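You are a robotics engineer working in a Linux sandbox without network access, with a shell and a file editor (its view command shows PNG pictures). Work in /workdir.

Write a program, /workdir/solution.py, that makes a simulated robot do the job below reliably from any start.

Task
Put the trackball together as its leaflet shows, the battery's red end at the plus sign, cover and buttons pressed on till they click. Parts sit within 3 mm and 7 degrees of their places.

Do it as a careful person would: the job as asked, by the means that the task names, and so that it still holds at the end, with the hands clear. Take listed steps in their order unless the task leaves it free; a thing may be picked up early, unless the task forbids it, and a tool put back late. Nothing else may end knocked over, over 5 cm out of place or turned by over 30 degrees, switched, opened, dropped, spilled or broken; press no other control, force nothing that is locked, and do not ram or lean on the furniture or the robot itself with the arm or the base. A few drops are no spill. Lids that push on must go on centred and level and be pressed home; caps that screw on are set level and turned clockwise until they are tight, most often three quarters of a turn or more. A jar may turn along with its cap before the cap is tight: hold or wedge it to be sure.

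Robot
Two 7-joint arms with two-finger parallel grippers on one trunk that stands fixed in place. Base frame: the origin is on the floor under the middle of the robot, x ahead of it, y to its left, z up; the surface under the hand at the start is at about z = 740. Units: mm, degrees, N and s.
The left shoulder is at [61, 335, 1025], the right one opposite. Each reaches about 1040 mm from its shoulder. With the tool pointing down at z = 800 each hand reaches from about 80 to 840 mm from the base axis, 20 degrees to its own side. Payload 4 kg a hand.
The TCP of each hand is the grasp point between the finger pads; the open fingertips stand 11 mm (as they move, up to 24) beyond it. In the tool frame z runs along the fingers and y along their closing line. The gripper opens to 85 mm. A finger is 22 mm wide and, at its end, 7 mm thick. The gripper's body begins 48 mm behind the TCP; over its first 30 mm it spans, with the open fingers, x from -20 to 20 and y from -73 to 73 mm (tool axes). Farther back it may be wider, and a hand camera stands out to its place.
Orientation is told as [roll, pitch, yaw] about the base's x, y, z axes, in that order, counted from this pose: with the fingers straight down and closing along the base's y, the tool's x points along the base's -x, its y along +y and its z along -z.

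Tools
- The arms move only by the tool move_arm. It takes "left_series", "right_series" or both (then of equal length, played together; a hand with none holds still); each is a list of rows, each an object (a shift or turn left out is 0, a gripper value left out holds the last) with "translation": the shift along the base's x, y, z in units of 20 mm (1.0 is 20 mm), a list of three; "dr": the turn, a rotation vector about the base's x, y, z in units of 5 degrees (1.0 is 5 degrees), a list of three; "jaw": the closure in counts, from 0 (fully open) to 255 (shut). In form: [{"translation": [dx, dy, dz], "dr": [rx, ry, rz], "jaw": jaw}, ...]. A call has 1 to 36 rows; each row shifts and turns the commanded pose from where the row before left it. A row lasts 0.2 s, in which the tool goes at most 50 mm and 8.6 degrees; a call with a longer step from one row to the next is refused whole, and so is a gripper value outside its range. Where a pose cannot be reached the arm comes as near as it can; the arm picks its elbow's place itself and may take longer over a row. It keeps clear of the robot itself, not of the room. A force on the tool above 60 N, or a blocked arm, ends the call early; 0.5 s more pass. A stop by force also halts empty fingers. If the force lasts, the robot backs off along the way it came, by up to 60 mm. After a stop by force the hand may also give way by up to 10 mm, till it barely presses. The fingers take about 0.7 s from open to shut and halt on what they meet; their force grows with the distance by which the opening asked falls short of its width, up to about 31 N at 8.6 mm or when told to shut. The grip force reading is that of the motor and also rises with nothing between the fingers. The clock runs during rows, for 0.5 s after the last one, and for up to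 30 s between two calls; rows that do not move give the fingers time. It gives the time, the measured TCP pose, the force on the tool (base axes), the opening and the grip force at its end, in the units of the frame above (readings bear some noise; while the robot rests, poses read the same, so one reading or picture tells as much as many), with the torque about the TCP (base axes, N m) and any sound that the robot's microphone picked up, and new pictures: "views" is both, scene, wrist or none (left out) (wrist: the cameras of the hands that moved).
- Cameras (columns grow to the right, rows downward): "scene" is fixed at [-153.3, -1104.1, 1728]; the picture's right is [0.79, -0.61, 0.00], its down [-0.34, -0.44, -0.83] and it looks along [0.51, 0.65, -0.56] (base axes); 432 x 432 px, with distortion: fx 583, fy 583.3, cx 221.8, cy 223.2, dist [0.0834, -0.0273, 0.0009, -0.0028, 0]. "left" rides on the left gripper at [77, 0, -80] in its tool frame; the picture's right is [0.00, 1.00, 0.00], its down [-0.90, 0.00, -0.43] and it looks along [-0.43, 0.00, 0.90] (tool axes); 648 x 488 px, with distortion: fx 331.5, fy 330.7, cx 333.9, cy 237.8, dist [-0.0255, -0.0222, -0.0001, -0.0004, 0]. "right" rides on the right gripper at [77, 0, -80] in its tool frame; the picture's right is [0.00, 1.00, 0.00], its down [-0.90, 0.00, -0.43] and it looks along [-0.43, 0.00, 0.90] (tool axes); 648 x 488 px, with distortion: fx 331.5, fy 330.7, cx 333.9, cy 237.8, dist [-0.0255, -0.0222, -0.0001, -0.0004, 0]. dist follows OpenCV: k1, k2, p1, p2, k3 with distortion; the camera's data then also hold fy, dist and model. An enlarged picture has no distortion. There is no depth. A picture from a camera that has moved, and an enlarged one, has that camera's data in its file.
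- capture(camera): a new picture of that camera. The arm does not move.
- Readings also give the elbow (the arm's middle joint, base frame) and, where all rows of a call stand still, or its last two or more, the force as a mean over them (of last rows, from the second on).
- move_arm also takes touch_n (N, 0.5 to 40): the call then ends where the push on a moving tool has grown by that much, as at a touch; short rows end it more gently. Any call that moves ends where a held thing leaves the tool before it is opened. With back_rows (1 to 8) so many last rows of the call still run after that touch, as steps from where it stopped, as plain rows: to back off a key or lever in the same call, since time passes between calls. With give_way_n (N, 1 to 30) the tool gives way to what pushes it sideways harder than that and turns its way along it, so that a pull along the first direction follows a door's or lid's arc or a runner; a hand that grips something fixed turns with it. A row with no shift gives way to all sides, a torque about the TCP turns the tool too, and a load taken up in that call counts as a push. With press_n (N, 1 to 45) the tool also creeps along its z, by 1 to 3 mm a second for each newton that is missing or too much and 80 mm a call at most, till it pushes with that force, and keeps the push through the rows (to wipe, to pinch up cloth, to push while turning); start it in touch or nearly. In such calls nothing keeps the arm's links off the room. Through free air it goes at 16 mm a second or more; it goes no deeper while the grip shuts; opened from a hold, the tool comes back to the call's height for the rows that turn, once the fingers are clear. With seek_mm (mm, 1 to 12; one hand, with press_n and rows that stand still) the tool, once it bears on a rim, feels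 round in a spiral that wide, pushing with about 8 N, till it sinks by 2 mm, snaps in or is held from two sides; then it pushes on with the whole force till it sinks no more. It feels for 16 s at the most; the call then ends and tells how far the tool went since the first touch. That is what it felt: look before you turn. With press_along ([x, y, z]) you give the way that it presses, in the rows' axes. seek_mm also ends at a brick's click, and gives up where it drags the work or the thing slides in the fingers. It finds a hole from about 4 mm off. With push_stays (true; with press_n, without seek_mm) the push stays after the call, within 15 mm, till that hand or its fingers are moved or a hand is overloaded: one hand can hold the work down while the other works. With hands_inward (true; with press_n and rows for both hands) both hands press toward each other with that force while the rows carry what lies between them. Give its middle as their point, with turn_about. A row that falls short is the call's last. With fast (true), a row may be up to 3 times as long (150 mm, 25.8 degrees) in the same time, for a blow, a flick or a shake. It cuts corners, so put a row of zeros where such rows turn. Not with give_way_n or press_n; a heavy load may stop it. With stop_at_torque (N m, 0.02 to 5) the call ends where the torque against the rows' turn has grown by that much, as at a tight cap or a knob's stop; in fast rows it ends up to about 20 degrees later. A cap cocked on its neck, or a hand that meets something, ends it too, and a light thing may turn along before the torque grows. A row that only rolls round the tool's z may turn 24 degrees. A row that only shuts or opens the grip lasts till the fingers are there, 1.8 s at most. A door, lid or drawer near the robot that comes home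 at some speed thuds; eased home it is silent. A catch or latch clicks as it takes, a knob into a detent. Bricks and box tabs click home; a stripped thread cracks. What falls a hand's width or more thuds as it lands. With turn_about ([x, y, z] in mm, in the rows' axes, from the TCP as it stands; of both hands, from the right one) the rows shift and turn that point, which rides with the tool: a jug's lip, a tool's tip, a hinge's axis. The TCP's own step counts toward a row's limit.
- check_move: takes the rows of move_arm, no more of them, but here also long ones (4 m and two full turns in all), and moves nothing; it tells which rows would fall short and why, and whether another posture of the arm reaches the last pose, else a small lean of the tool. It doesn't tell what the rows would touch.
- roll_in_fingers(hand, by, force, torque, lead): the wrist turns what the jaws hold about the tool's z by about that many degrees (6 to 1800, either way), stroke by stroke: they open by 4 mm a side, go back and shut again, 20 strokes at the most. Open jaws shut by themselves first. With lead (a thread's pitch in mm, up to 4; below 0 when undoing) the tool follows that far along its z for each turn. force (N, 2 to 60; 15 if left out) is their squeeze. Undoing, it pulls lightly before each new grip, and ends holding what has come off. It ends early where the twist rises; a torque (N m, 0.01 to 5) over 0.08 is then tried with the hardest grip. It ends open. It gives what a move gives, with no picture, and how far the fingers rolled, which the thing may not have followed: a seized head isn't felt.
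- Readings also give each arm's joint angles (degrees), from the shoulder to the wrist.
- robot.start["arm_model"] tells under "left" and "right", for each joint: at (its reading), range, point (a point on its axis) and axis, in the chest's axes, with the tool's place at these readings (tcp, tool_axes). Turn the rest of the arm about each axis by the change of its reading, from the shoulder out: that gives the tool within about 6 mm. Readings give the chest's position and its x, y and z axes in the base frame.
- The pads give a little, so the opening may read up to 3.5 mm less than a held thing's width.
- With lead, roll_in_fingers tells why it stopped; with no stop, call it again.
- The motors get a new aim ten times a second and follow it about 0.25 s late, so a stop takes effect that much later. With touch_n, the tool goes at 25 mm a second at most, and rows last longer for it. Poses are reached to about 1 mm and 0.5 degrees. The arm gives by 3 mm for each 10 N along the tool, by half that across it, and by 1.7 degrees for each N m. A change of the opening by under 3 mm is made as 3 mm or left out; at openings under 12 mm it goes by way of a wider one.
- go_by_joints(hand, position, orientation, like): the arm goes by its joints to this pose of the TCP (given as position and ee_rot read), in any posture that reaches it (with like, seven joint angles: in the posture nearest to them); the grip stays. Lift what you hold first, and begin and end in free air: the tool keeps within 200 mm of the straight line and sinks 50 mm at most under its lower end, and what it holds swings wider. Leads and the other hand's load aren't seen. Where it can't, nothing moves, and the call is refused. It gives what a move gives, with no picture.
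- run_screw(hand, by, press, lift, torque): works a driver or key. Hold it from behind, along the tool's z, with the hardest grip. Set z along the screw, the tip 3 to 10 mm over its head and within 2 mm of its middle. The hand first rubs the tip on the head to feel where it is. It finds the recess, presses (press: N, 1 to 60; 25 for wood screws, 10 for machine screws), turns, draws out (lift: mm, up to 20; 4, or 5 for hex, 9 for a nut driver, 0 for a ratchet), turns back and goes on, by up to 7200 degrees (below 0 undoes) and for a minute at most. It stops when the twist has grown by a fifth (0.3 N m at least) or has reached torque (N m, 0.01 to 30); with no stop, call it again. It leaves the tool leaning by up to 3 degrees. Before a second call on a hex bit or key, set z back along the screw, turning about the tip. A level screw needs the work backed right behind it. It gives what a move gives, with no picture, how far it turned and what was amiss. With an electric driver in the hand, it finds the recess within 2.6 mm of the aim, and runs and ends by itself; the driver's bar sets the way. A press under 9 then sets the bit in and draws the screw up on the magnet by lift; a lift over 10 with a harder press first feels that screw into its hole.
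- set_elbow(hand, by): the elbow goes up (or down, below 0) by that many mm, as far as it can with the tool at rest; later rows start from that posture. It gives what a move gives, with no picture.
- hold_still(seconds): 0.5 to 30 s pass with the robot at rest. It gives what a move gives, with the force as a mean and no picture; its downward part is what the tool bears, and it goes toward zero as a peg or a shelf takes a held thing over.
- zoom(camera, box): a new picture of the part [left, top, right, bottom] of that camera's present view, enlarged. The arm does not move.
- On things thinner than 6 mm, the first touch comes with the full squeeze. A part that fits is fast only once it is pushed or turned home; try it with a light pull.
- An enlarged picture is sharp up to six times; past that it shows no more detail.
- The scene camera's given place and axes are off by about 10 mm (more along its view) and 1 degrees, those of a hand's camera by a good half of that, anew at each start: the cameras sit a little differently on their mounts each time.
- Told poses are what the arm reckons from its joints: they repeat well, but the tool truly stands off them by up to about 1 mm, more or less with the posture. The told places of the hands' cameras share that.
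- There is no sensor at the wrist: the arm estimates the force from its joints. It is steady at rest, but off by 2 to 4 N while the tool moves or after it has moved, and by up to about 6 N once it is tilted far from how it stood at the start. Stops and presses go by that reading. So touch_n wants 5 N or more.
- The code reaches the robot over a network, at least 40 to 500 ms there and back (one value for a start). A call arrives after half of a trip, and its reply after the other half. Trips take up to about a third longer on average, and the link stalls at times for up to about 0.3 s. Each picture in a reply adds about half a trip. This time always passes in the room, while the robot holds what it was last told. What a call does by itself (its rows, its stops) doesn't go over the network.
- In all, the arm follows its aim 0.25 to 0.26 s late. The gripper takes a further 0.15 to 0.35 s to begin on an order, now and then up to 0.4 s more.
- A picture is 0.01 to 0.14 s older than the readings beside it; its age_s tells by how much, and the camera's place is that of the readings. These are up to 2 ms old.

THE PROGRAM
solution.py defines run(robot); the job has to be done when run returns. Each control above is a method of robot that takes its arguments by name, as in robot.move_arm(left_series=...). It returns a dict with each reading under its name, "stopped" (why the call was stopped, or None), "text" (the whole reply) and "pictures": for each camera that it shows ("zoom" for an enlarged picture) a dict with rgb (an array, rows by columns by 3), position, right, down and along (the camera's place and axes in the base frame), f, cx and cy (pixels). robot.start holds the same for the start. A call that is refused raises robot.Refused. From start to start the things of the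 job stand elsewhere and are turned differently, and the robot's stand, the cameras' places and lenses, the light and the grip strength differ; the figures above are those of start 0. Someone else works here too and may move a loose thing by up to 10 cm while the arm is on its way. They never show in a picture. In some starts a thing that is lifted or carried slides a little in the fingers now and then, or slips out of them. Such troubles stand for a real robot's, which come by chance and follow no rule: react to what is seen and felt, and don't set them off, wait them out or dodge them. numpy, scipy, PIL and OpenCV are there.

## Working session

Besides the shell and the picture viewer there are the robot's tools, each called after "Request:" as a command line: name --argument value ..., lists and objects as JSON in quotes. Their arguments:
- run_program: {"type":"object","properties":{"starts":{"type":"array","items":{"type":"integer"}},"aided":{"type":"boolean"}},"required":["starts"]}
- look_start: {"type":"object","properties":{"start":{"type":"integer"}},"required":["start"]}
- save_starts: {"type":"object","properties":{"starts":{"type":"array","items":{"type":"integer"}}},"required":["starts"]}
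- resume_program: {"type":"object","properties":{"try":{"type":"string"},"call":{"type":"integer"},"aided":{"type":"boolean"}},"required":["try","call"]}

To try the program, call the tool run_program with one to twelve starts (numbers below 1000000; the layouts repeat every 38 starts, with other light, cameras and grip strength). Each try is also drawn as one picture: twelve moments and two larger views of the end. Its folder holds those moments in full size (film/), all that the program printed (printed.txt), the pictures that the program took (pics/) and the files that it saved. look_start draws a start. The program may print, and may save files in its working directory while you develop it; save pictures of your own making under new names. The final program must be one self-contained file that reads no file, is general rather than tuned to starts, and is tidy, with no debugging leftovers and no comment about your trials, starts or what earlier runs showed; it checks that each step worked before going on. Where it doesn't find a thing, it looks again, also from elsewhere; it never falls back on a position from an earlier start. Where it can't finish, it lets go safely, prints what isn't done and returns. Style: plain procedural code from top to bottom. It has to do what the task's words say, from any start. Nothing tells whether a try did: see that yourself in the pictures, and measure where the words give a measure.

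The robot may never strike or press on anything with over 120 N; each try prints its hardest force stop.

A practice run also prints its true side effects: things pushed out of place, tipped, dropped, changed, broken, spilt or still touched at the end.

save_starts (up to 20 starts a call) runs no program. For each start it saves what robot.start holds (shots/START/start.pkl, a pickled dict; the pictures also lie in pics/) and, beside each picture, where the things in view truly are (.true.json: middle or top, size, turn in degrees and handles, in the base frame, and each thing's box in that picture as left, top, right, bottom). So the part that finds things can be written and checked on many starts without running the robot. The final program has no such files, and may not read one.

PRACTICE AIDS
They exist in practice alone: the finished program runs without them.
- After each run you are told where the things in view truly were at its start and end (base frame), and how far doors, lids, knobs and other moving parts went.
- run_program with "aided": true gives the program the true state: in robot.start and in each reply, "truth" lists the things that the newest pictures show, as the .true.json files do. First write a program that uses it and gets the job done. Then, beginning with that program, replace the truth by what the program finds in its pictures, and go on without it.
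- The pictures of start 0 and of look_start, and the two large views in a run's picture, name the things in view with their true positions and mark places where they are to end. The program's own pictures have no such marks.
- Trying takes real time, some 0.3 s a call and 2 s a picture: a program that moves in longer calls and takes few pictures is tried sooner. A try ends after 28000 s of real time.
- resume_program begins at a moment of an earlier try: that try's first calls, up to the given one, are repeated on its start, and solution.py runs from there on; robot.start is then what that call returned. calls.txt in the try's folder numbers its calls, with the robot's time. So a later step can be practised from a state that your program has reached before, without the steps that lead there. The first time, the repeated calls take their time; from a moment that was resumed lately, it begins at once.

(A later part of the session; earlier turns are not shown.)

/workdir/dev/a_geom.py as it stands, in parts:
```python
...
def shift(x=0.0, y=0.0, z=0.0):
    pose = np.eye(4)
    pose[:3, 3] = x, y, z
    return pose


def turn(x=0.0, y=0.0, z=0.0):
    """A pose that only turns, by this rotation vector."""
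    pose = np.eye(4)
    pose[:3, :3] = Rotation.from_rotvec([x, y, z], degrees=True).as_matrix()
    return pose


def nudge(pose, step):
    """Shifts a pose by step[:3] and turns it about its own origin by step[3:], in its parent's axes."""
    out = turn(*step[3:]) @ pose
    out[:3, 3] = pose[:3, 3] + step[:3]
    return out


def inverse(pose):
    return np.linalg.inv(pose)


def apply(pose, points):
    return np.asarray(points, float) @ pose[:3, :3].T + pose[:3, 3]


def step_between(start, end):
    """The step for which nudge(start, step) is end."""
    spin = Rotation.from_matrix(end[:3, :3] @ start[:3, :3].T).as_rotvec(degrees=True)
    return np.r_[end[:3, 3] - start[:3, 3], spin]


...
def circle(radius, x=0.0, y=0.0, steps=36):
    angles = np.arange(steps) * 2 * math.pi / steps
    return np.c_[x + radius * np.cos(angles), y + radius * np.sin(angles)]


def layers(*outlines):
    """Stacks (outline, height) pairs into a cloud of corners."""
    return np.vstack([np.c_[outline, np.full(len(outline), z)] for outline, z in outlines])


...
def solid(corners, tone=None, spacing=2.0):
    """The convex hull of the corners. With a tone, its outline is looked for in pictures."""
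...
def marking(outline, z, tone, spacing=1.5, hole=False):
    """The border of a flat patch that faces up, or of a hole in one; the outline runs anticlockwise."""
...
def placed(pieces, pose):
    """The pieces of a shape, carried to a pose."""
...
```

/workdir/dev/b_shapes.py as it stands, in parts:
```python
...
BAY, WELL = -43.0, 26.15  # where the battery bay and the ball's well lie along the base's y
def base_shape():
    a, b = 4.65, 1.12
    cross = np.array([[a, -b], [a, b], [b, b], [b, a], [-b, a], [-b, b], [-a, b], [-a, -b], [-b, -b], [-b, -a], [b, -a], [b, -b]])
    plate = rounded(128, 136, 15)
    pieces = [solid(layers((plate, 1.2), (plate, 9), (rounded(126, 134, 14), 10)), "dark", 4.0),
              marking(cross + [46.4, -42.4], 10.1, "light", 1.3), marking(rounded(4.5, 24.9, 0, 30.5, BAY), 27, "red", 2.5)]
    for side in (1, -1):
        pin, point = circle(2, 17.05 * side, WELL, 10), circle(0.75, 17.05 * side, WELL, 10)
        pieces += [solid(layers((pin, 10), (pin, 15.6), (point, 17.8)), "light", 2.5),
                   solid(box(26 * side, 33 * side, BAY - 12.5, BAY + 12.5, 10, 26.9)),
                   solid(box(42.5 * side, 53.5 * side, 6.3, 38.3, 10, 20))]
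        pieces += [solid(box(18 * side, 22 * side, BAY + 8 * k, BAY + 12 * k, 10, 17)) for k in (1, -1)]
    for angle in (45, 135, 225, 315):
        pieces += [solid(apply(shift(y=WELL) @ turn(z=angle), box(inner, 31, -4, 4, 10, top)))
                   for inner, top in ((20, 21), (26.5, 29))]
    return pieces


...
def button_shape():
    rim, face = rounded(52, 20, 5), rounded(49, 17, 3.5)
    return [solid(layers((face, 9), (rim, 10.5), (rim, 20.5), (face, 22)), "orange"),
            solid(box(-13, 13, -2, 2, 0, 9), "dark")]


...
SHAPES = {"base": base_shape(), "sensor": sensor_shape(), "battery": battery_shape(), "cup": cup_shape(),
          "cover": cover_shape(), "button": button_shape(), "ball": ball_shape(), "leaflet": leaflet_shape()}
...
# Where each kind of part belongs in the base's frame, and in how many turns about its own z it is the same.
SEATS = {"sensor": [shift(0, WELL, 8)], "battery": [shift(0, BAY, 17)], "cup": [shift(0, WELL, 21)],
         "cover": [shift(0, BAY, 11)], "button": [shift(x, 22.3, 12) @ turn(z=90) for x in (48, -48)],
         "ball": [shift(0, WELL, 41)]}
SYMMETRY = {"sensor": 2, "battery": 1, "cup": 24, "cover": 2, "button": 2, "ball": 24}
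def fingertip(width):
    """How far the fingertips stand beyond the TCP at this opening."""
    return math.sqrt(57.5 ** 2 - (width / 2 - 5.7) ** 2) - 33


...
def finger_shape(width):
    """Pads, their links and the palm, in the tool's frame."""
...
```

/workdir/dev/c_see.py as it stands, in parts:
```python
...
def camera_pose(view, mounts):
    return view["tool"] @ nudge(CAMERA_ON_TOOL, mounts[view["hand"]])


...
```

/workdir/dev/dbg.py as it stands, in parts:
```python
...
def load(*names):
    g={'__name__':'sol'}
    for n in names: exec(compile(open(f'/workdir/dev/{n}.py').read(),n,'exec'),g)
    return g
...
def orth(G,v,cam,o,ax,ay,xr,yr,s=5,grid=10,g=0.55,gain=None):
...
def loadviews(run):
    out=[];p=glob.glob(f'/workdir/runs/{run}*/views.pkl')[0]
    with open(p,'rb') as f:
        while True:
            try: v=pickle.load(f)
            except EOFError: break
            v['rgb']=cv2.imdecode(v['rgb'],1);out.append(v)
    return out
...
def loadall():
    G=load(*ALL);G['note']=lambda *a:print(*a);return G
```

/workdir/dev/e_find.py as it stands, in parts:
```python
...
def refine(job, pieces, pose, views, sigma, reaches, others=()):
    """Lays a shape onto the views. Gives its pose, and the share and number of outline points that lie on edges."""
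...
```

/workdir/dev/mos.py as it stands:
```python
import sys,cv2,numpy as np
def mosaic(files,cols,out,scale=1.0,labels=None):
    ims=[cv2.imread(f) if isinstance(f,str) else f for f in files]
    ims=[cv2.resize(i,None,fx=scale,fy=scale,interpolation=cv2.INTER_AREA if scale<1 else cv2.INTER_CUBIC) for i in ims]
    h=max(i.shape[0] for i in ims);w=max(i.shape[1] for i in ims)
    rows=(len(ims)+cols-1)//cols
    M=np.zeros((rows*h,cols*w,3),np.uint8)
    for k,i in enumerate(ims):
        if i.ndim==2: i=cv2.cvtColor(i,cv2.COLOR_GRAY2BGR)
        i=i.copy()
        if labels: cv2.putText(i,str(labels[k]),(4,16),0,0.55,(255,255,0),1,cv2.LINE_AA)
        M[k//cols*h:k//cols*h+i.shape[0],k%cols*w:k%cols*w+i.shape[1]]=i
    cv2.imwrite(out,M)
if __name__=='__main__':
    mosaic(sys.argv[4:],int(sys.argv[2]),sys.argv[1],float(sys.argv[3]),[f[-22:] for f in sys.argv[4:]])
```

Request:
resume_program --try "013_start2" --call 407

```text
start 2: the program ran to its end; ended at 625 s after 11 calls; force stops 0; side effects: tb button is still touched; picture: runs/016_start2/film.png
truly, at the start (base frame, mm): trackball base middle [625.0, 0.0, 754.0], turned -84.0 degrees; sensor board middle [575.0, 114.0, 745.0], turned -121.0 degrees; blue battery middle [647.0, 125.0, 751.0], turned -68.0 degrees; bearing cup middle [536.0, 205.0, 748.0], turned 121.0 degrees; trackball ball middle [681.0, -199.0, 762.0], turned 100.0 degrees; palm cover middle [529.0, -132.0, 752.0], turned -83.0 degrees; click button middle [614.0, -111.0, 758.0], turned -90.0 degrees; click button middle [614.0, -155.0, 758.0], turned -90.0 degrees; wax tin middle [551.0, 305.0, 758.0], turned -90.0 degrees; oil bottle middle [551.0, 378.0, 778.0], turned -90.0 degrees; card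 cradle middle [647.0, 125.0, 744.0], turned -68.0 degrees; green damper box middle [546.0, -335.0, 758.0], turned -93.0 degrees; red spring box middle [451.0, -335.0, 758.0], turned -85.0 degrees; polish bottle middle [551.0, 445.0, 793.0], turned -90.0 degrees; button holder middle [614.0, -133.0, 747.0], turned -90.0 degrees; yellow switch box middle [356.0, -335.0, 758.0], turned -98.0 degrees
truly, at the end (base frame, mm): trackball base middle [625.0, 0.0, 754.0], turned -84.0 degrees; sensor board middle [651.0, 3.0, 755.0], turned -84.0 degrees; bearing cup middle [651.0, 2.0, 769.0], turned -174.0 degrees; trackball ball middle [681.0, -199.0, 762.0], turned 100.0 degrees; palm cover middle [582.0, -4.0, 763.0], turned 96.0 degrees; click button middle [642.0, 48.0, 777.0], turned -85.0 degrees; click button middle [652.0, -44.0, 763.0], turned 96.0 degrees; card cradle middle [648.0, 125.0, 744.0], turned -68.0 degrees; trackball leaflet middle [834.0, 34.0, 873.0], turned -91.0 degrees; ball stand middle [681.0, -131.0, 744.0], turned -90.0 degrees; button holder middle [613.0, -133.0, 747.0], turned -91.0 degrees; wax tin middle [551.0, 305.0, 758.0], turned -90.0 degrees; polish bottle middle [551.0, 445.0, 793.0], turned -90.0 degrees; oil bottle middle [551.0, 378.0, 778.0], turned -90.0 degrees; care box middle [751.0, 365.0, 755.0], turned -90.0 degrees
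start 612.5 [642.6, 49.6, 780.1] [0.0, -0.1, 95.6] [-13.5, -9.0, 32.0] 51.8 None None
0 613.8 [642.6, 49.7, 780.1] [0.1, 0.0, 95.4] [-10.9, -6.3, 29.0] 51.8 None None
1 615.0 [642.7, 49.7, 780.2] [0.2, 0.0, 95.4] [-9.4, -5.2, 24.3] 51.8 None None
2 616.3 [642.7, 49.7, 780.2] [0.2, 0.0, 95.4] [-7.3, -3.6, 19.1] 51.8 None None
3 617.6 [642.7, 49.7, 780.3] [0.3, 0.0, 95.4] [-5.3, -2.3, 14.0] 51.8 None None
4 618.8 [642.6, 49.6, 780.4] [0.3, 0.0, 95.4] [-3.4, -1.2, 10.1] 51.8 None None
5 620.1 [642.6, 49.6, 780.6] [0.4, 0.0, 95.4] [-1.3, 0.4, 5.0] 51.8 None None
6 621.3 [642.5, 49.4, 783.1] [0.5, 0.0, 95.3] [-0.1, 2.0, 1.0] 51.8 None None
7 622.6 [642.5, 49.4, 787.2] [0.5, -0.1, 95.2] [0.7, 2.4, 0.8] 51.8 None None
8 623.9 [642.4, 49.1, 790.7] [0.5, -0.1, 95.2] [0.6, 2.3, 0.6] 51.8 None None
9 625.1 [642.6, 49.5, 795.3] [0.5, -0.1, 95.2] [0.8, 1.7, 0.9] 51.8 None None
```

```bash
cd /workdir && cat > solution.py <<'EOF'
def show(tag, r):
    print(tag, r["clock"], r["right_position"], r["right_ee_rot"], r["right_ft_force"], r["right_wrist_torque"], r["right_grip_width"], r.get("heard"), r["stopped"])
def run(robot):
    r = robot.start
    show("start", r)
    for k in range(8):
        f = r["right_ft_force"]
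        r = robot.move_arm(right_series=[{"translation": [f[0] / 5 / 20, f[1] / 5 / 20, 0]}, {}, {}])
        show(k, r)
    for d in ([1,0],[-2,0],[1,1],[0,-2],[0,1]):
        r = robot.move_arm(right_series=[{"translation": [d[0]*2 / 20, d[1]*2 / 20, 0]}, {}, {}])
        show(d, r)
EOF
```

```text
(no output)
```

Request:
resume_program --try "013_start2" --call 407

```text
start 2: the program ran to its end; ended at 629 s after 13 calls; force stops 0; side effects: tb button is still touched; picture: runs/017_start2/film.png
truly, at the start (base frame, mm): trackball base middle [625.0, 0.0, 754.0], turned -84.0 degrees; sensor board middle [575.0, 114.0, 745.0], turned -121.0 degrees; blue battery middle [647.0, 125.0, 751.0], turned -68.0 degrees; bearing cup middle [536.0, 205.0, 748.0], turned 121.0 degrees; trackball ball middle [681.0, -199.0, 762.0], turned 100.0 degrees; palm cover middle [529.0, -132.0, 752.0], turned -83.0 degrees; click button middle [614.0, -111.0, 758.0], turned -90.0 degrees; click button middle [614.0, -155.0, 758.0], turned -90.0 degrees; wax tin middle [551.0, 305.0, 758.0], turned -90.0 degrees; oil bottle middle [551.0, 378.0, 778.0], turned -90.0 degrees; card cradle middle [647.0, 125.0, 744.0], turned -68.0 degrees; green damper box middle [546.0, -335.0, 758.0], turned -93.0 degrees; red spring box middle [451.0, -335.0, 758.0], turned -85.0 degrees; polish bottle middle [551.0, 445.0, 793.0], turned -90.0 degrees; button holder middle [614.0, -133.0, 747.0], turned -90.0 degrees; yellow switch box middle [356.0, -335.0, 758.0], turned -98.0 degrees
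truly, at the end (base frame, mm): trackball base middle [625.0, 0.0, 754.0], turned -84.0 degrees; sensor board middle [651.0, 3.0, 755.0], turned -84.0 degrees; bearing cup middle [651.0, 2.0, 769.0], turned -174.0 degrees; trackball ball middle [681.0, -199.0, 762.0], turned 100.0 degrees; palm cover middle [582.0, -4.0, 763.0], turned 96.0 degrees; click button middle [642.0, 48.0, 763.0], turned -84.0 degrees; click button middle [652.0, -44.0, 763.0], turned 96.0 degrees; card cradle middle [648.0, 125.0, 744.0], turned -68.0 degrees; ball stand middle [681.0, -131.0, 744.0], turned -90.0 degrees; button holder middle [613.0, -133.0, 747.0], turned -91.0 degrees; trackball leaflet middle [834.0, 34.0, 873.0], turned -91.0 degrees; wax tin middle [551.0, 305.0, 758.0], turned -90.0 degrees; polish bottle middle [551.0, 445.0, 793.0], turned -90.0 degrees; oil bottle middle [551.0, 378.0, 778.0], turned -90.0 degrees; care box middle [751.0, 365.0, 755.0], turned -90.0 degrees; red spring box middle [451.0, -335.0, 758.0], turned -85.0 degrees
start 612.5 [642.6, 49.6, 780.1] [0.0, -0.1, 95.6] [-13.5, -9.0, 32.0] [-0.44, 0.34, 0.04] 51.8 None None
0 613.8 [642.4, 49.4, 780.1] [-0.3, -0.4, 95.6] [-7.4, -5.4, 29.9] [-0.35, 0.37, 0.09] 51.8 None None
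1 615.0 [642.3, 49.3, 780.1] [-0.4, -0.6, 95.6] [-4.8, -3.2, 28.7] [-0.33, 0.37, 0.09] 51.8 None None
2 616.3 [642.2, 49.2, 780.1] [-0.5, -0.6, 95.6] [-3.0, -2.3, 28.2] [-0.33, 0.35, 0.1] 51.8 None None
3 617.6 [642.2, 49.2, 780.1] [-0.6, -0.7, 95.6] [-2.4, -1.3, 28.1] [-0.25, 0.3, 0.1] 51.8 None None
4 618.8 [642.1, 49.1, 780.2] [-0.7, -0.7, 95.6] [-0.7, -1.0, 27.6] [-0.27, 0.34, 0.09] 51.8 None None
5 620.1 [642.1, 49.1, 780.2] [-0.7, -0.7, 95.6] [-0.8, -0.8, 27.7] [-0.26, 0.32, 0.1] 51.8 None None
6 621.3 [642.1, 49.1, 780.2] [-0.7, -0.9, 95.6] [-0.3, 0.3, 27.2] [-0.23, 0.33, 0.1] 51.8 None None
7 622.6 [642.1, 49.1, 780.2] [-0.7, -0.9, 95.6] [-0.2, 0.3, 27.3] [-0.23, 0.37, 0.09] 51.8 None None
[1, 0] 623.9 [642.2, 49.1, 780.1] [-0.5, -0.8, 95.6] [-3.0, -0.2, 27.9] [-0.24, 0.35, 0.1] 51.8 None None
[-2, 0] 625.1 [641.9, 49.0, 780.3] [-0.9, -0.9, 95.6] [2.3, 1.1, 26.6] [-0.23, 0.28, 0.0] 51.8 None None
[1, 1] 626.4 [642.0, 49.2, 780.2] [-0.7, -0.7, 95.5] [-0.9, -1.8, 28.2] [-0.37, 0.31, 0.06] 51.8 None None
[0, -2] 627.7 [642.0, 48.9, 780.3] [-0.8, -1.1, 95.6] [0.4, 2.4, 26.6] [-0.19, 0.34, 0.09] 51.8 None None
[0, 1] 628.9 [642.1, 49.1, 780.2] [-0.7, -0.9, 95.6] [-0.4, 0.3, 27.4] [-0.28, 0.32, 0.1] 51.8 None None
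```

```bash
cd /workdir && cat > solution.py <<'EOF'
def show(tag, r):
    print(tag, r["clock"], r["right_position"], r["right_ee_rot"], r["right_ft_force"], r["right_wrist_torque"], r["right_grip_width"], r.get("heard"), r["stopped"])
    for t in (r.get("truth") or []):
        if "button" in t["name"] and "holder" not in t["name"] or "base" in t["name"]: print("    ", {k: v for k, v in t.items() if k != "box"})
def run(robot):
    show("start", robot.start)
    show("cap", robot.capture(camera="right"))
    for f in (4, 8, 12, 16, 20, 26, 32):
        show(f, robot.move_arm(right_series=[{}] * 8, press_n=f, press_along=[0, 0, -1]))
    show("cap", robot.capture(camera="right"))
EOF
grep -n "34[0-5]\.[0-9] s" runs/011_start2/calls.txt
```

```text
186:186 341.4 s move_arm
187:187 341.6 s capture
188:188 344.3 s move_arm
```

Request:
resume_program --try "013_start2" --call 405 --aided true

```text
start 2: the program crashed; ended at 610 s after 1 calls; force stops 0; side effects: tb button is still touched; picture: runs/018_start2/film.png
truly, at the start (base frame, mm): trackball base middle [625.0, 0.0, 754.0], turned -84.0 degrees; sensor board middle [575.0, 114.0, 745.0], turned -121.0 degrees; blue battery middle [647.0, 125.0, 751.0], turned -68.0 degrees; bearing cup middle [536.0, 205.0, 748.0], turned 121.0 degrees; trackball ball middle [681.0, -199.0, 762.0], turned 100.0 degrees; palm cover middle [529.0, -132.0, 752.0], turned -83.0 degrees; click button middle [614.0, -111.0, 758.0], turned -90.0 degrees; click button middle [614.0, -155.0, 758.0], turned -90.0 degrees; wax tin middle [551.0, 305.0, 758.0], turned -90.0 degrees; oil bottle middle [551.0, 378.0, 778.0], turned -90.0 degrees; card cradle middle [647.0, 125.0, 744.0], turned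 -68.0 degrees; green damper box middle [546.0, -335.0, 758.0], turned -93.0 degrees; red spring box middle [451.0, -335.0, 758.0], turned -85.0 degrees; polish bottle middle [551.0, 445.0, 793.0], turned -90.0 degrees; button holder middle [614.0, -133.0, 747.0], turned -90.0 degrees; yellow switch box middle [356.0, -335.0, 758.0], turned -98.0 degrees
truly, at the end (base frame, mm): trackball base middle [625.0, 0.0, 754.0], turned -84.0 degrees; sensor board middle [651.0, 3.0, 755.0], turned -84.0 degrees; blue battery middle [582.0, -5.0, 757.0], turned -83.0 degrees; bearing cup middle [651.0, 2.0, 769.0], turned -173.0 degrees; trackball ball middle [681.0, -199.0, 762.0], turned 100.0 degrees; palm cover middle [582.0, -5.0, 763.0], turned 96.0 degrees; click button middle [642.0, 48.0, 765.0], turned -85.0 degrees; click button middle [652.0, -44.0, 763.0], turned 96.0 degrees; card cradle middle [648.0, 125.0, 744.0], turned -68.0 degrees; trackball leaflet middle [834.0, 34.0, 873.0], turned -91.0 degrees; ball stand middle [681.0, -131.0, 744.0], turned -90.0 degrees; button holder middle [613.0, -133.0, 747.0], turned -91.0 degrees; wax tin middle [551.0, 305.0, 758.0], turned -90.0 degrees; polish bottle middle [551.0, 445.0, 793.0], turned -90.0 degrees; oil bottle middle [551.0, 378.0, 778.0], turned -90.0 degrees; care box middle [751.0, 365.0, 755.0], turned -90.0 degrees
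truly, parts that move: brown carton left bottom flap turns from 90 (shut) to 0 (open) degrees: 0 at the start, 0 to 0 on the way, 0 at the end
start 609.6 [642.5, 49.2, 782.4] [0.5, -0.1, 95.5] [-1.2, -0.9, 1.4] [-0.21, 0.34, -0.06] 51.8 None None
     {'name': 'trackball base', 'centre': [625.0, 0.0, 754.0], 'size': [128.0, 136.0, 29.0], 'yaw': -84.0, 'tilt': 0, 'foot_top_z': [740.0, 769.0]}
     {'name': 'click button', 'centre': [642.0, 48.0, 765.0], 'size': [20.0, 52.0, 22.0], 'yaw': -85.0, 'tilt': 11, 'foot_top_z': [752.0, 778.0]}
     {'name': 'click button', 'centre': [652.0, -44.0, 763.0], 'size': [20.0, 52.0, 22.0], 'yaw': 96.0, 'tilt': 0, 'foot_top_z': [752.0, 774.0]}
Traceback (most recent call last):
  File "solution.py", line 7, in run
    show("cap", robot.capture(camera="right"))
    ~~~~^^^^^^^^^^^^^^^^^^^^^^^^^^^^^^^^^^^^^^
  File "solution.py", line 2, in show
    print(tag, r["clock"], r["right_position"], r["right_ee_rot"], r["right_ft_force"], r["right_wrist_torque"], r["right_grip_width"], r.get("heard"), r["stopped"])
               ~^^^^^^^^^
KeyError: 'clock'
```

```bash
cd /workdir && cat > solution.py <<'EOF'
def show(tag, r, robot):
    print(tag, r["clock"], r["right_position"], r["right_ee_rot"], r["right_ft_force"], r["right_grip_width"], r.get("heard"), r["stopped"])
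    for t in (robot.capture(camera="right").get("truth") or []):
        if "button" in t["name"] and "holder" not in t["name"]: print("    ", t["centre"], t["yaw"], t["tilt"])
def run(robot):
    show("start", robot.start, robot)
    show("close", robot.move_arm(right_series=[{"jaw": 255}, {}]), robot)
    show("lift", robot.move_arm(right_series=[{"translation": [0, 0, 0.575]}] * 4), robot)
    show("lift", robot.move_arm(right_series=[{"translation": [0, 1, 0.575]}] * 4), robot)
EOF
```

```text
(no output)
```

Request:
resume_program --try "013_start2" --call 395 --aided true

```text
start 2: the program ran to its end; ended at 605 s after 7 calls; force stops 0; side effects: tb button is still touched; picture: runs/019_start2/film.png
truly, at the start (base frame, mm): trackball base middle [625.0, 0.0, 754.0], turned -84.0 degrees; sensor board middle [575.0, 114.0, 745.0], turned -121.0 degrees; blue battery middle [647.0, 125.0, 751.0], turned -68.0 degrees; bearing cup middle [536.0, 205.0, 748.0], turned 121.0 degrees; trackball ball middle [681.0, -199.0, 762.0], turned 100.0 degrees; palm cover middle [529.0, -132.0, 752.0], turned -83.0 degrees; click button middle [614.0, -111.0, 758.0], turned -90.0 degrees; click button middle [614.0, -155.0, 758.0], turned -90.0 degrees; wax tin middle [551.0, 305.0, 758.0], turned -90.0 degrees; oil bottle middle [551.0, 378.0, 778.0], turned -90.0 degrees; card cradle middle [647.0, 125.0, 744.0], turned -68.0 degrees; green damper box middle [546.0, -335.0, 758.0], turned -93.0 degrees; red spring box middle [451.0, -335.0, 758.0], turned -85.0 degrees; polish bottle middle [551.0, 445.0, 793.0], turned -90.0 degrees; button holder middle [614.0, -133.0, 747.0], turned -90.0 degrees; yellow switch box middle [356.0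, -335.0, 758.0], turned -98.0 degrees
truly, at the end (base frame, mm): trackball base middle [625.0, 0.0, 754.0], turned -84.0 degrees; sensor board middle [651.0, 3.0, 755.0], turned -84.0 degrees; blue battery middle [582.0, -5.0, 757.0], turned -83.0 degrees; bearing cup middle [651.0, 2.0, 769.0], turned -173.0 degrees; trackball ball middle [681.0, -199.0, 762.0], turned 100.0 degrees; palm cover middle [582.0, -5.0, 763.0], turned 96.0 degrees; click button middle [613.0, -31.0, 849.0], turned -91.0 degrees; click button middle [652.0, -44.0, 763.0], turned 96.0 degrees; button holder middle [613.0, -133.0, 747.0], turned -91.0 degrees; ball stand middle [681.0, -131.0, 744.0], turned -90.0 degrees; card cradle middle [648.0, 125.0, 744.0], turned -68.0 degrees; trackball leaflet middle [834.0, 34.0, 873.0], turned -91.0 degrees; polish bottle middle [551.0, 445.0, 793.0], turned -90.0 degrees; oil bottle middle [551.0, 378.0, 778.0], turned -90.0 degrees; wax tin middle [551.0, 305.0, 758.0], turned -90.0 degrees; yellow switch box middle [356.0, -335.0, 758.0], turned -98.0 degrees
truly, parts that move: brown carton left bottom flap turns from 90 (shut) to 0 (open) degrees: 0 at the start, 0 to 0 on the way, 0 at the end
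start 598.5 [614.1, -107.0, 774.9] [0.6, 10.6, 89.3] [3.5, 2.8, 1.4] 65.5 None None
     [614.0, -111.0, 758.0] -91.0 0
     [652.0, -44.0, 763.0] 96.0 0
close 600.8 [614.2, -106.8, 775.4] [0.5, 10.6, 89.3] [3.7, 2.7, 1.1] 51.8 None None
     [614.0, -111.0, 758.0] -91.0 0
     [652.0, -44.0, 763.0] 96.0 0
lift 602.5 [613.6, -107.2, 821.6] [0.5, 10.6, 89.3] [1.0, 2.7, 1.5] 51.8 None None
     [613.0, -112.0, 804.0] -91.0 0
     [652.0, -44.0, 763.0] 96.0 0
lift 604.2 [613.5, -26.6, 866.4] [0.5, 10.7, 89.4] [0.6, 0.4, -1.2] 51.8 None None
     [613.0, -31.0, 849.0] -91.0 0
     [652.0, -44.0, 763.0] 96.0 0
```

```bash
cd /workdir/dev && cat > v5.py <<'EOF'
from dbg import *
G=loadall();V=loadviews('013');O=pickle.load(open('/tmp/scan013.pkl','rb'))
globals().update({k:G[k] for k in G if not k.startswith('__')})
b=O['left','base'];ims=[];lab=[]
for ang,ks in [(45,[125,128,124,130]),(135,[124,128,130,132])]:
  f=b@shift(y=WELL)@turn(z=ang)
  for z in (21,29):
   for k in ks:
    v=V[k];cam=camera_pose(v,O)
    ims.append(orth(G,v,cam,apply(f,[0,0,z]),f[:3,0],f[:3,1],(14,38),(-10,10),s=9,grid=4,gain=3.0));lab.append(f'{ang} z{z}')
for z,ks in [(27,[124,128,130,132]),(17,[124,128,130,132])]:
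  for sx in (-1,1):
   for k in ks:
    v=V[k];cam=camera_pose(v,O);f=b@shift(y=BAY)
    ims.append(orth(G,v,cam,apply(f,[0,0,z]),f[:3,0]*sx,f[:3,1]*sx,(14,38),(-16,16),s=9,grid=4,gain=3.0));lab.append(f'{sx} z{z}')
a=[cv2.copyMakeBorder(i,0,288-i.shape[0],0,0,0) for i in ims]
mosaic(a,8,'/tmp/a.png',1.0,lab)
EOF
python3 v5.py
```

```text
(no output)
```

View /tmp/a.png

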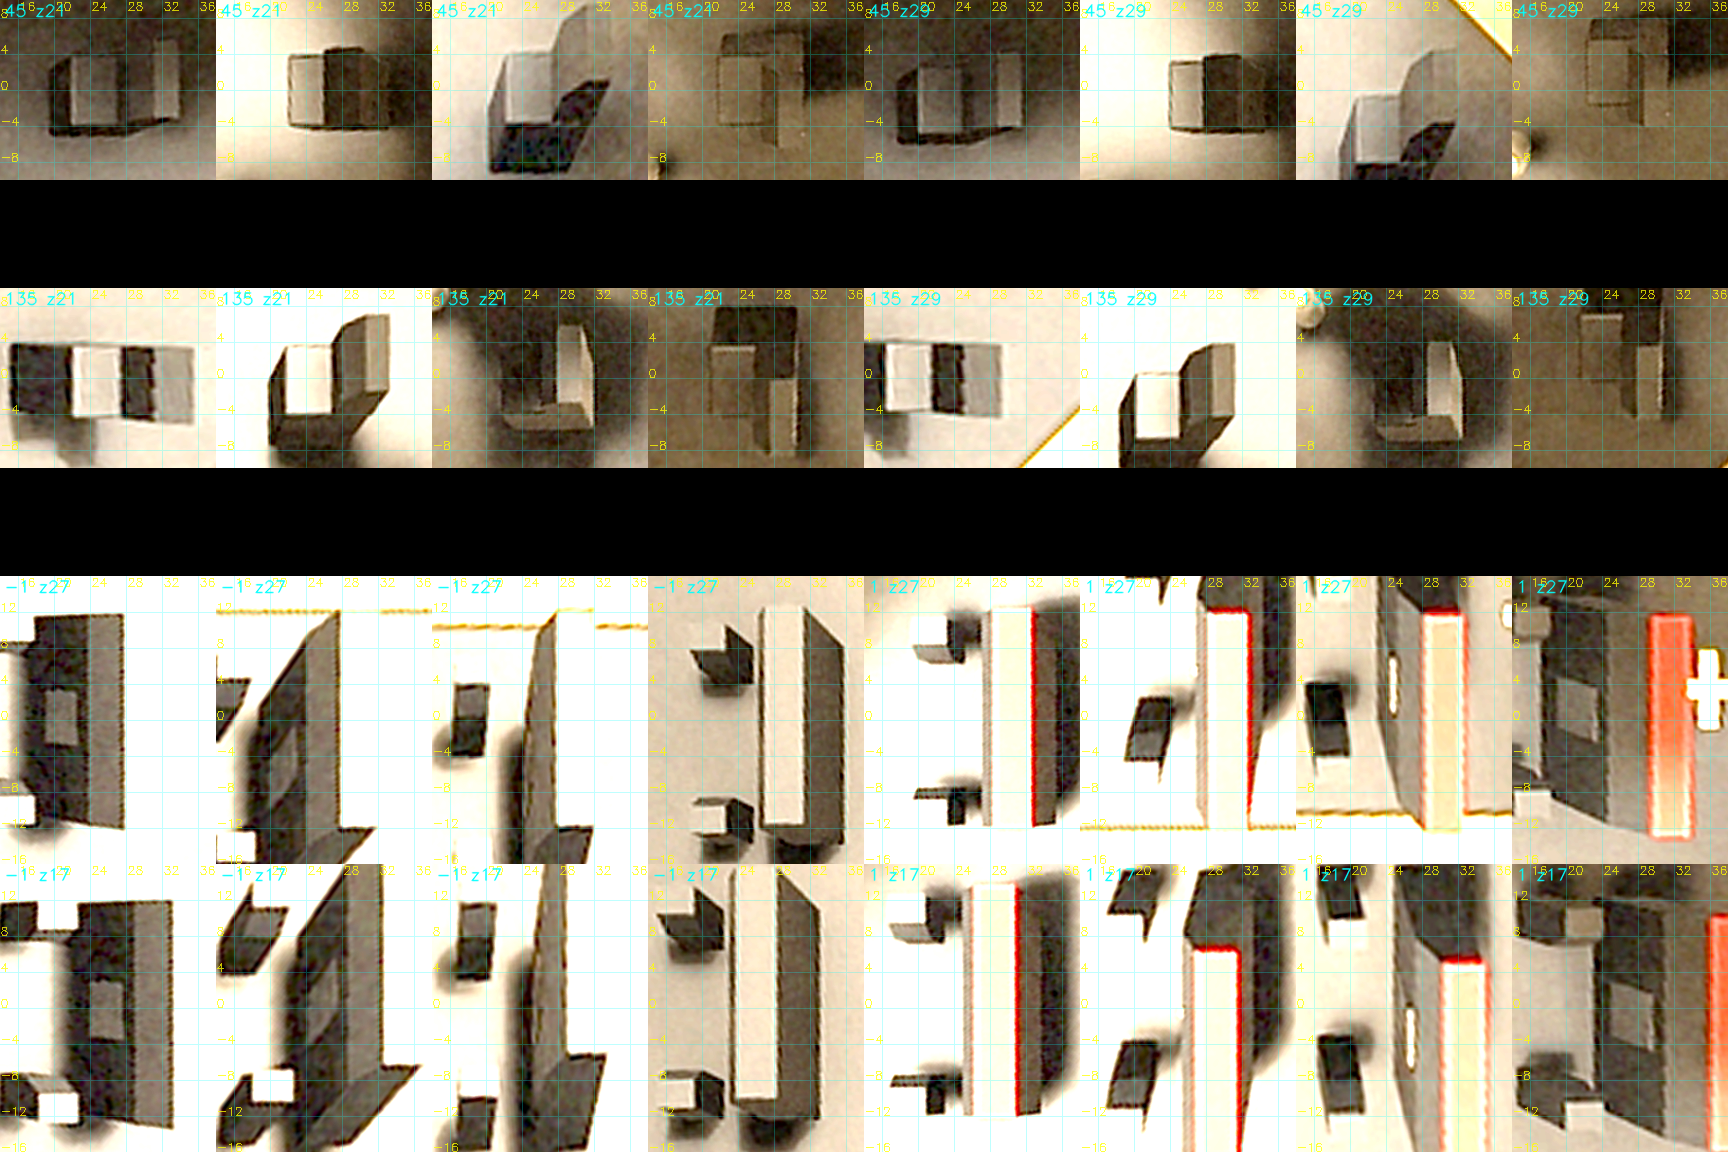

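```bash
cd /workdir/dev && python3 - <<'EOF'
s=open('b_shapes.py').read()
s=s.replace("box(42.5 * side, 53.5 * side, 6.3, 38.3, 10, 20)","box(41.7 * side, 52.7 * side, 6.3, 38.3, 10, 20)").replace("BAY + 12 * k, 10, 17)","BAY + 12 * k, 10, 20)").replace("((20, 21), (26.5, 29))","((22, 21), (27, 29))")
s=s.replace("layers((face, 9), (rim, 10.5), (rim, 20.5), (face, 22))","layers((face, 10), (rim, 11.5), (rim, 20.5), (face, 22))").replace("box(-13, 13, -2, 2, 0, 9)","box(-13, 13, -2, 2, 0, 10)")
s=s.replace('"sensor": [shift(0, WELL, 8)]','"sensor": [shift(0, WELL, 10)]').replace("for x in (48, -48)","for x in (47.1, -47.1)").replace("shift(0, WELL, 41)","shift(0, WELL, 42)")
open('b_shapes.py','w').write(s)
EOF
cat > v7.py <<'EOF'
from dbg import *
G=loadall();V=loadviews('013');O=pickle.load(open('/tmp/scan013.pkl','rb'))
globals().update({k:G[k] for k in G if not k.startswith('__')})
job={'mounts':O}
def test(name,pieces,pose,ks,hk,held0,reach=[2,1.5,1,1]):
    p,s,c=refine(job,pieces,pose,[V[k] for k in ks],[3,3,3,3,3,3],reach)
    singles=np.array([step_between(p,refine(job,pieces,p,[V[k]],[3,3,3,6,6,4],reach)[0]) for k in ks])
    print(name,'z',round(p[2,3],2),'share',round(s,2),'single-view mean',singles.mean(0),'sd',singles.std(0))
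    for k in hk:
        v=V[k];cam=nudge(CAMERA_ON_TOOL,O[v['hand']])
        st,_,c=fit([(v,pieces,lambda st:(cam,nudge(held0,st)),finger_shape(round(v['width'])))],np.zeros(6),[4,1,4,1,8,1.5],[4,2.5,1.5,1,1] if 'ball' not in name else reach)
        print('     held',k,st,c[0])
def heldof(kind,point,bite,w,ang=0): return inverse(shift(*point)@turn(z=ang)@DOWN@shift(0,0,bite-fingertip(w)))
def cupv(tone,ro,ri,z,sp=4.0):
    out=circle(26,steps=48)
    top=[marking(circle(ro,steps=48),0,'white',sp)]*(tone is None)+[marking(circle(ri),0,'light',sp,hole=True)]
    return [solid(layers((out,0),(out,z-0.5),(circle(25.5,steps=48),z)),tone,sp)]+placed(top,shift(z=z))
for k in range(148,160): print(k,V[k]['width'],V[k]['clock'],V[k]['focal'][0],end=' | ')
print()
h=heldof('cup',(0,0,9),5,52)
for n,p in [('old',SHAPES['cup']),('rim',cupv(None,25.7,23,16)),('sil',cupv('white',26,23,16))]: test(n,p,O['left','cup'],range(107,124),[152,154],h)
def ballv(r):
    k = np.arange(400) + 0.5
    height, around = 1 - 2 * k / len(k), k * math.pi * (3 - math.sqrt(5));across = np.sqrt(1 - height ** 2)
    return [solid(r * np.c_[across * np.cos(around), across * np.sin(around), height], "red", 6.0)]
for r in (21.2,21.6,21.9): test('ball%.1f'%r,ballv(r),O['right','ball'],range(14,27),[184,186],heldof('ball',(0,0,0),6,44),[2.5]*3)
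test('button',SHAPES['button'],O['right','b1'],range(27,43),[],None)
test('cover',SHAPES['cover'],O['right','cover'],range(43,60),[160,162],heldof('cover',(0,0,20),9,38))
test('battery',SHAPES['battery'],O['left','battery'],range(94,107),[144,146],heldof('b',(0,0,0),4,14))
test('sensor',SHAPES['sensor'],O['left','sensor'],range(77,94),[],None)
EOF
python3 v7.py
```

```text
148 18.7 490.3 331.5 | 149 65.5 493.9 563.2 | 150 65.5 495.6 811.4 | 151 51.8 505.7 331.5 | 152 51.8 505.7 669.3 | 153 51.8 507.8 331.5 | 154 51.8 507.8 669.3 | 155 51.8 510.5 331.5 | 156 56.9 514.1 331.5 | 157 51.5 520.5 548.7 | 158 51.5 522.2 790.8 | 159 38.2 534.2 331.5 | 
old z 741.14 share 0.84 single-view mean [ 0.09 -0.02  0.24 -0.02  0.07 -0.  ] sd [0.36 0.2  0.2  0.38 0.32 0.  ]
     held 152 [-1.35  0.34 -1.7  -0.19 -3.4  -0.01] [80 33]
     held 154 [-0.33  0.   -0.46  0.04 -0.    0.  ] [80 58]
rim z 741.33 share 0.72 single-view mean [ 0.08 -0.11  1.25 -0.29  0.25  0.  ] sd [0.89 0.65 0.43 0.44 0.44 0.  ]
     held 152 [-1.92  0.16 -1.02 -0.08 -4.73 -0.01] [82 33]
     held 154 [-0.42  0.02 -0.53 -0.15 -1.07 -0.  ] [84 61]
sil z 741.34 share 0.81 single-view mean [ 0.05 -0.05  0.45 -0.13  0.26  0.03] sd [0.44 0.22 0.2  0.73 0.49 0.13]
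     held 152 [-0.05  0.07 -0.74  0.12 -0.11  0.04] [89 69]
     held 154 [ 0.01 -0.01 -1.01  0.33 -0.3   0.02] [88 70]
ball21.2 z 763.68 share 0.83 single-view mean [0.03 0.15 2.23 0.09 0.01 0.05] sd [1.19 1.34 0.74 0.2  0.24 0.08]
     held 184 [ 0.36 -0.11 -0.19 -0.   -0.26  0.01] [40 27]
     held 186 [-0.75 -0.    0.56  0.    0.31  0.01] [40 27]
ball21.6 z 762.86 share 0.95 single-view mean [-0.02  0.1   1.04  0.16  0.06  0.03] sd [0.58 0.66 0.48 0.14 0.19 0.06]
     held 184 [-0.65 -0.07  1.16 -0.   -0.09  0.01] [40 27]
     held 186 [-1.41  0.06  1.57  0.    0.45 -0.  ] [39 25]
ball21.9 z 762.36 share 0.96 single-view mean [ 0.04 -0.02 -0.06  0.16  0.06  0.04] sd [0.22 0.26 0.43 0.13 0.18 0.06]
     held 184 [-1.35 -0.05  2.09 -0.    0.13  0.  ] [40 27]
     held 186 [-2.12 -0.01  2.5  -0.    0.41 -0.  ] [39 26]
button z 746.95 share 0.9 single-view mean [-0.02 -0.07 -0.73  0.23  0.22  0.17] sd [0.74 0.69 0.74 2.05 1.16 0.59]
cover z 740.19 share 0.9 single-view mean [0.   0.11 0.24 0.05 0.04 0.06] sd [0.3  0.4  0.41 0.74 0.85 0.16]
     held 160 [-0.36  0.38  0.87 -0.   -2.05 -0.98] [77 72]
     held 162 [-0.45  0.39  0.92 -0.1  -2.02 -0.94] [76 73]
battery z 751.58 share 0.84 single-view mean [-0.05  0.19  0.21  0.6   0.51  0.03] sd [0.21 0.41 0.66 1.05 0.49 0.37]
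     held 144 [ 0.54  0.06 -1.12  0.    2.52  0.08] [57 49]
     held 146 [ 0.41  0.13 -0.94  0.    2.08  0.04] [58 48]
sensor z 740.14 share 0.84 single-view mean [ 0.1   0.08 -0.8  -0.14 -0.38 -0.01] sd [0.69 0.87 0.75 0.32 0.64 0.14]
```

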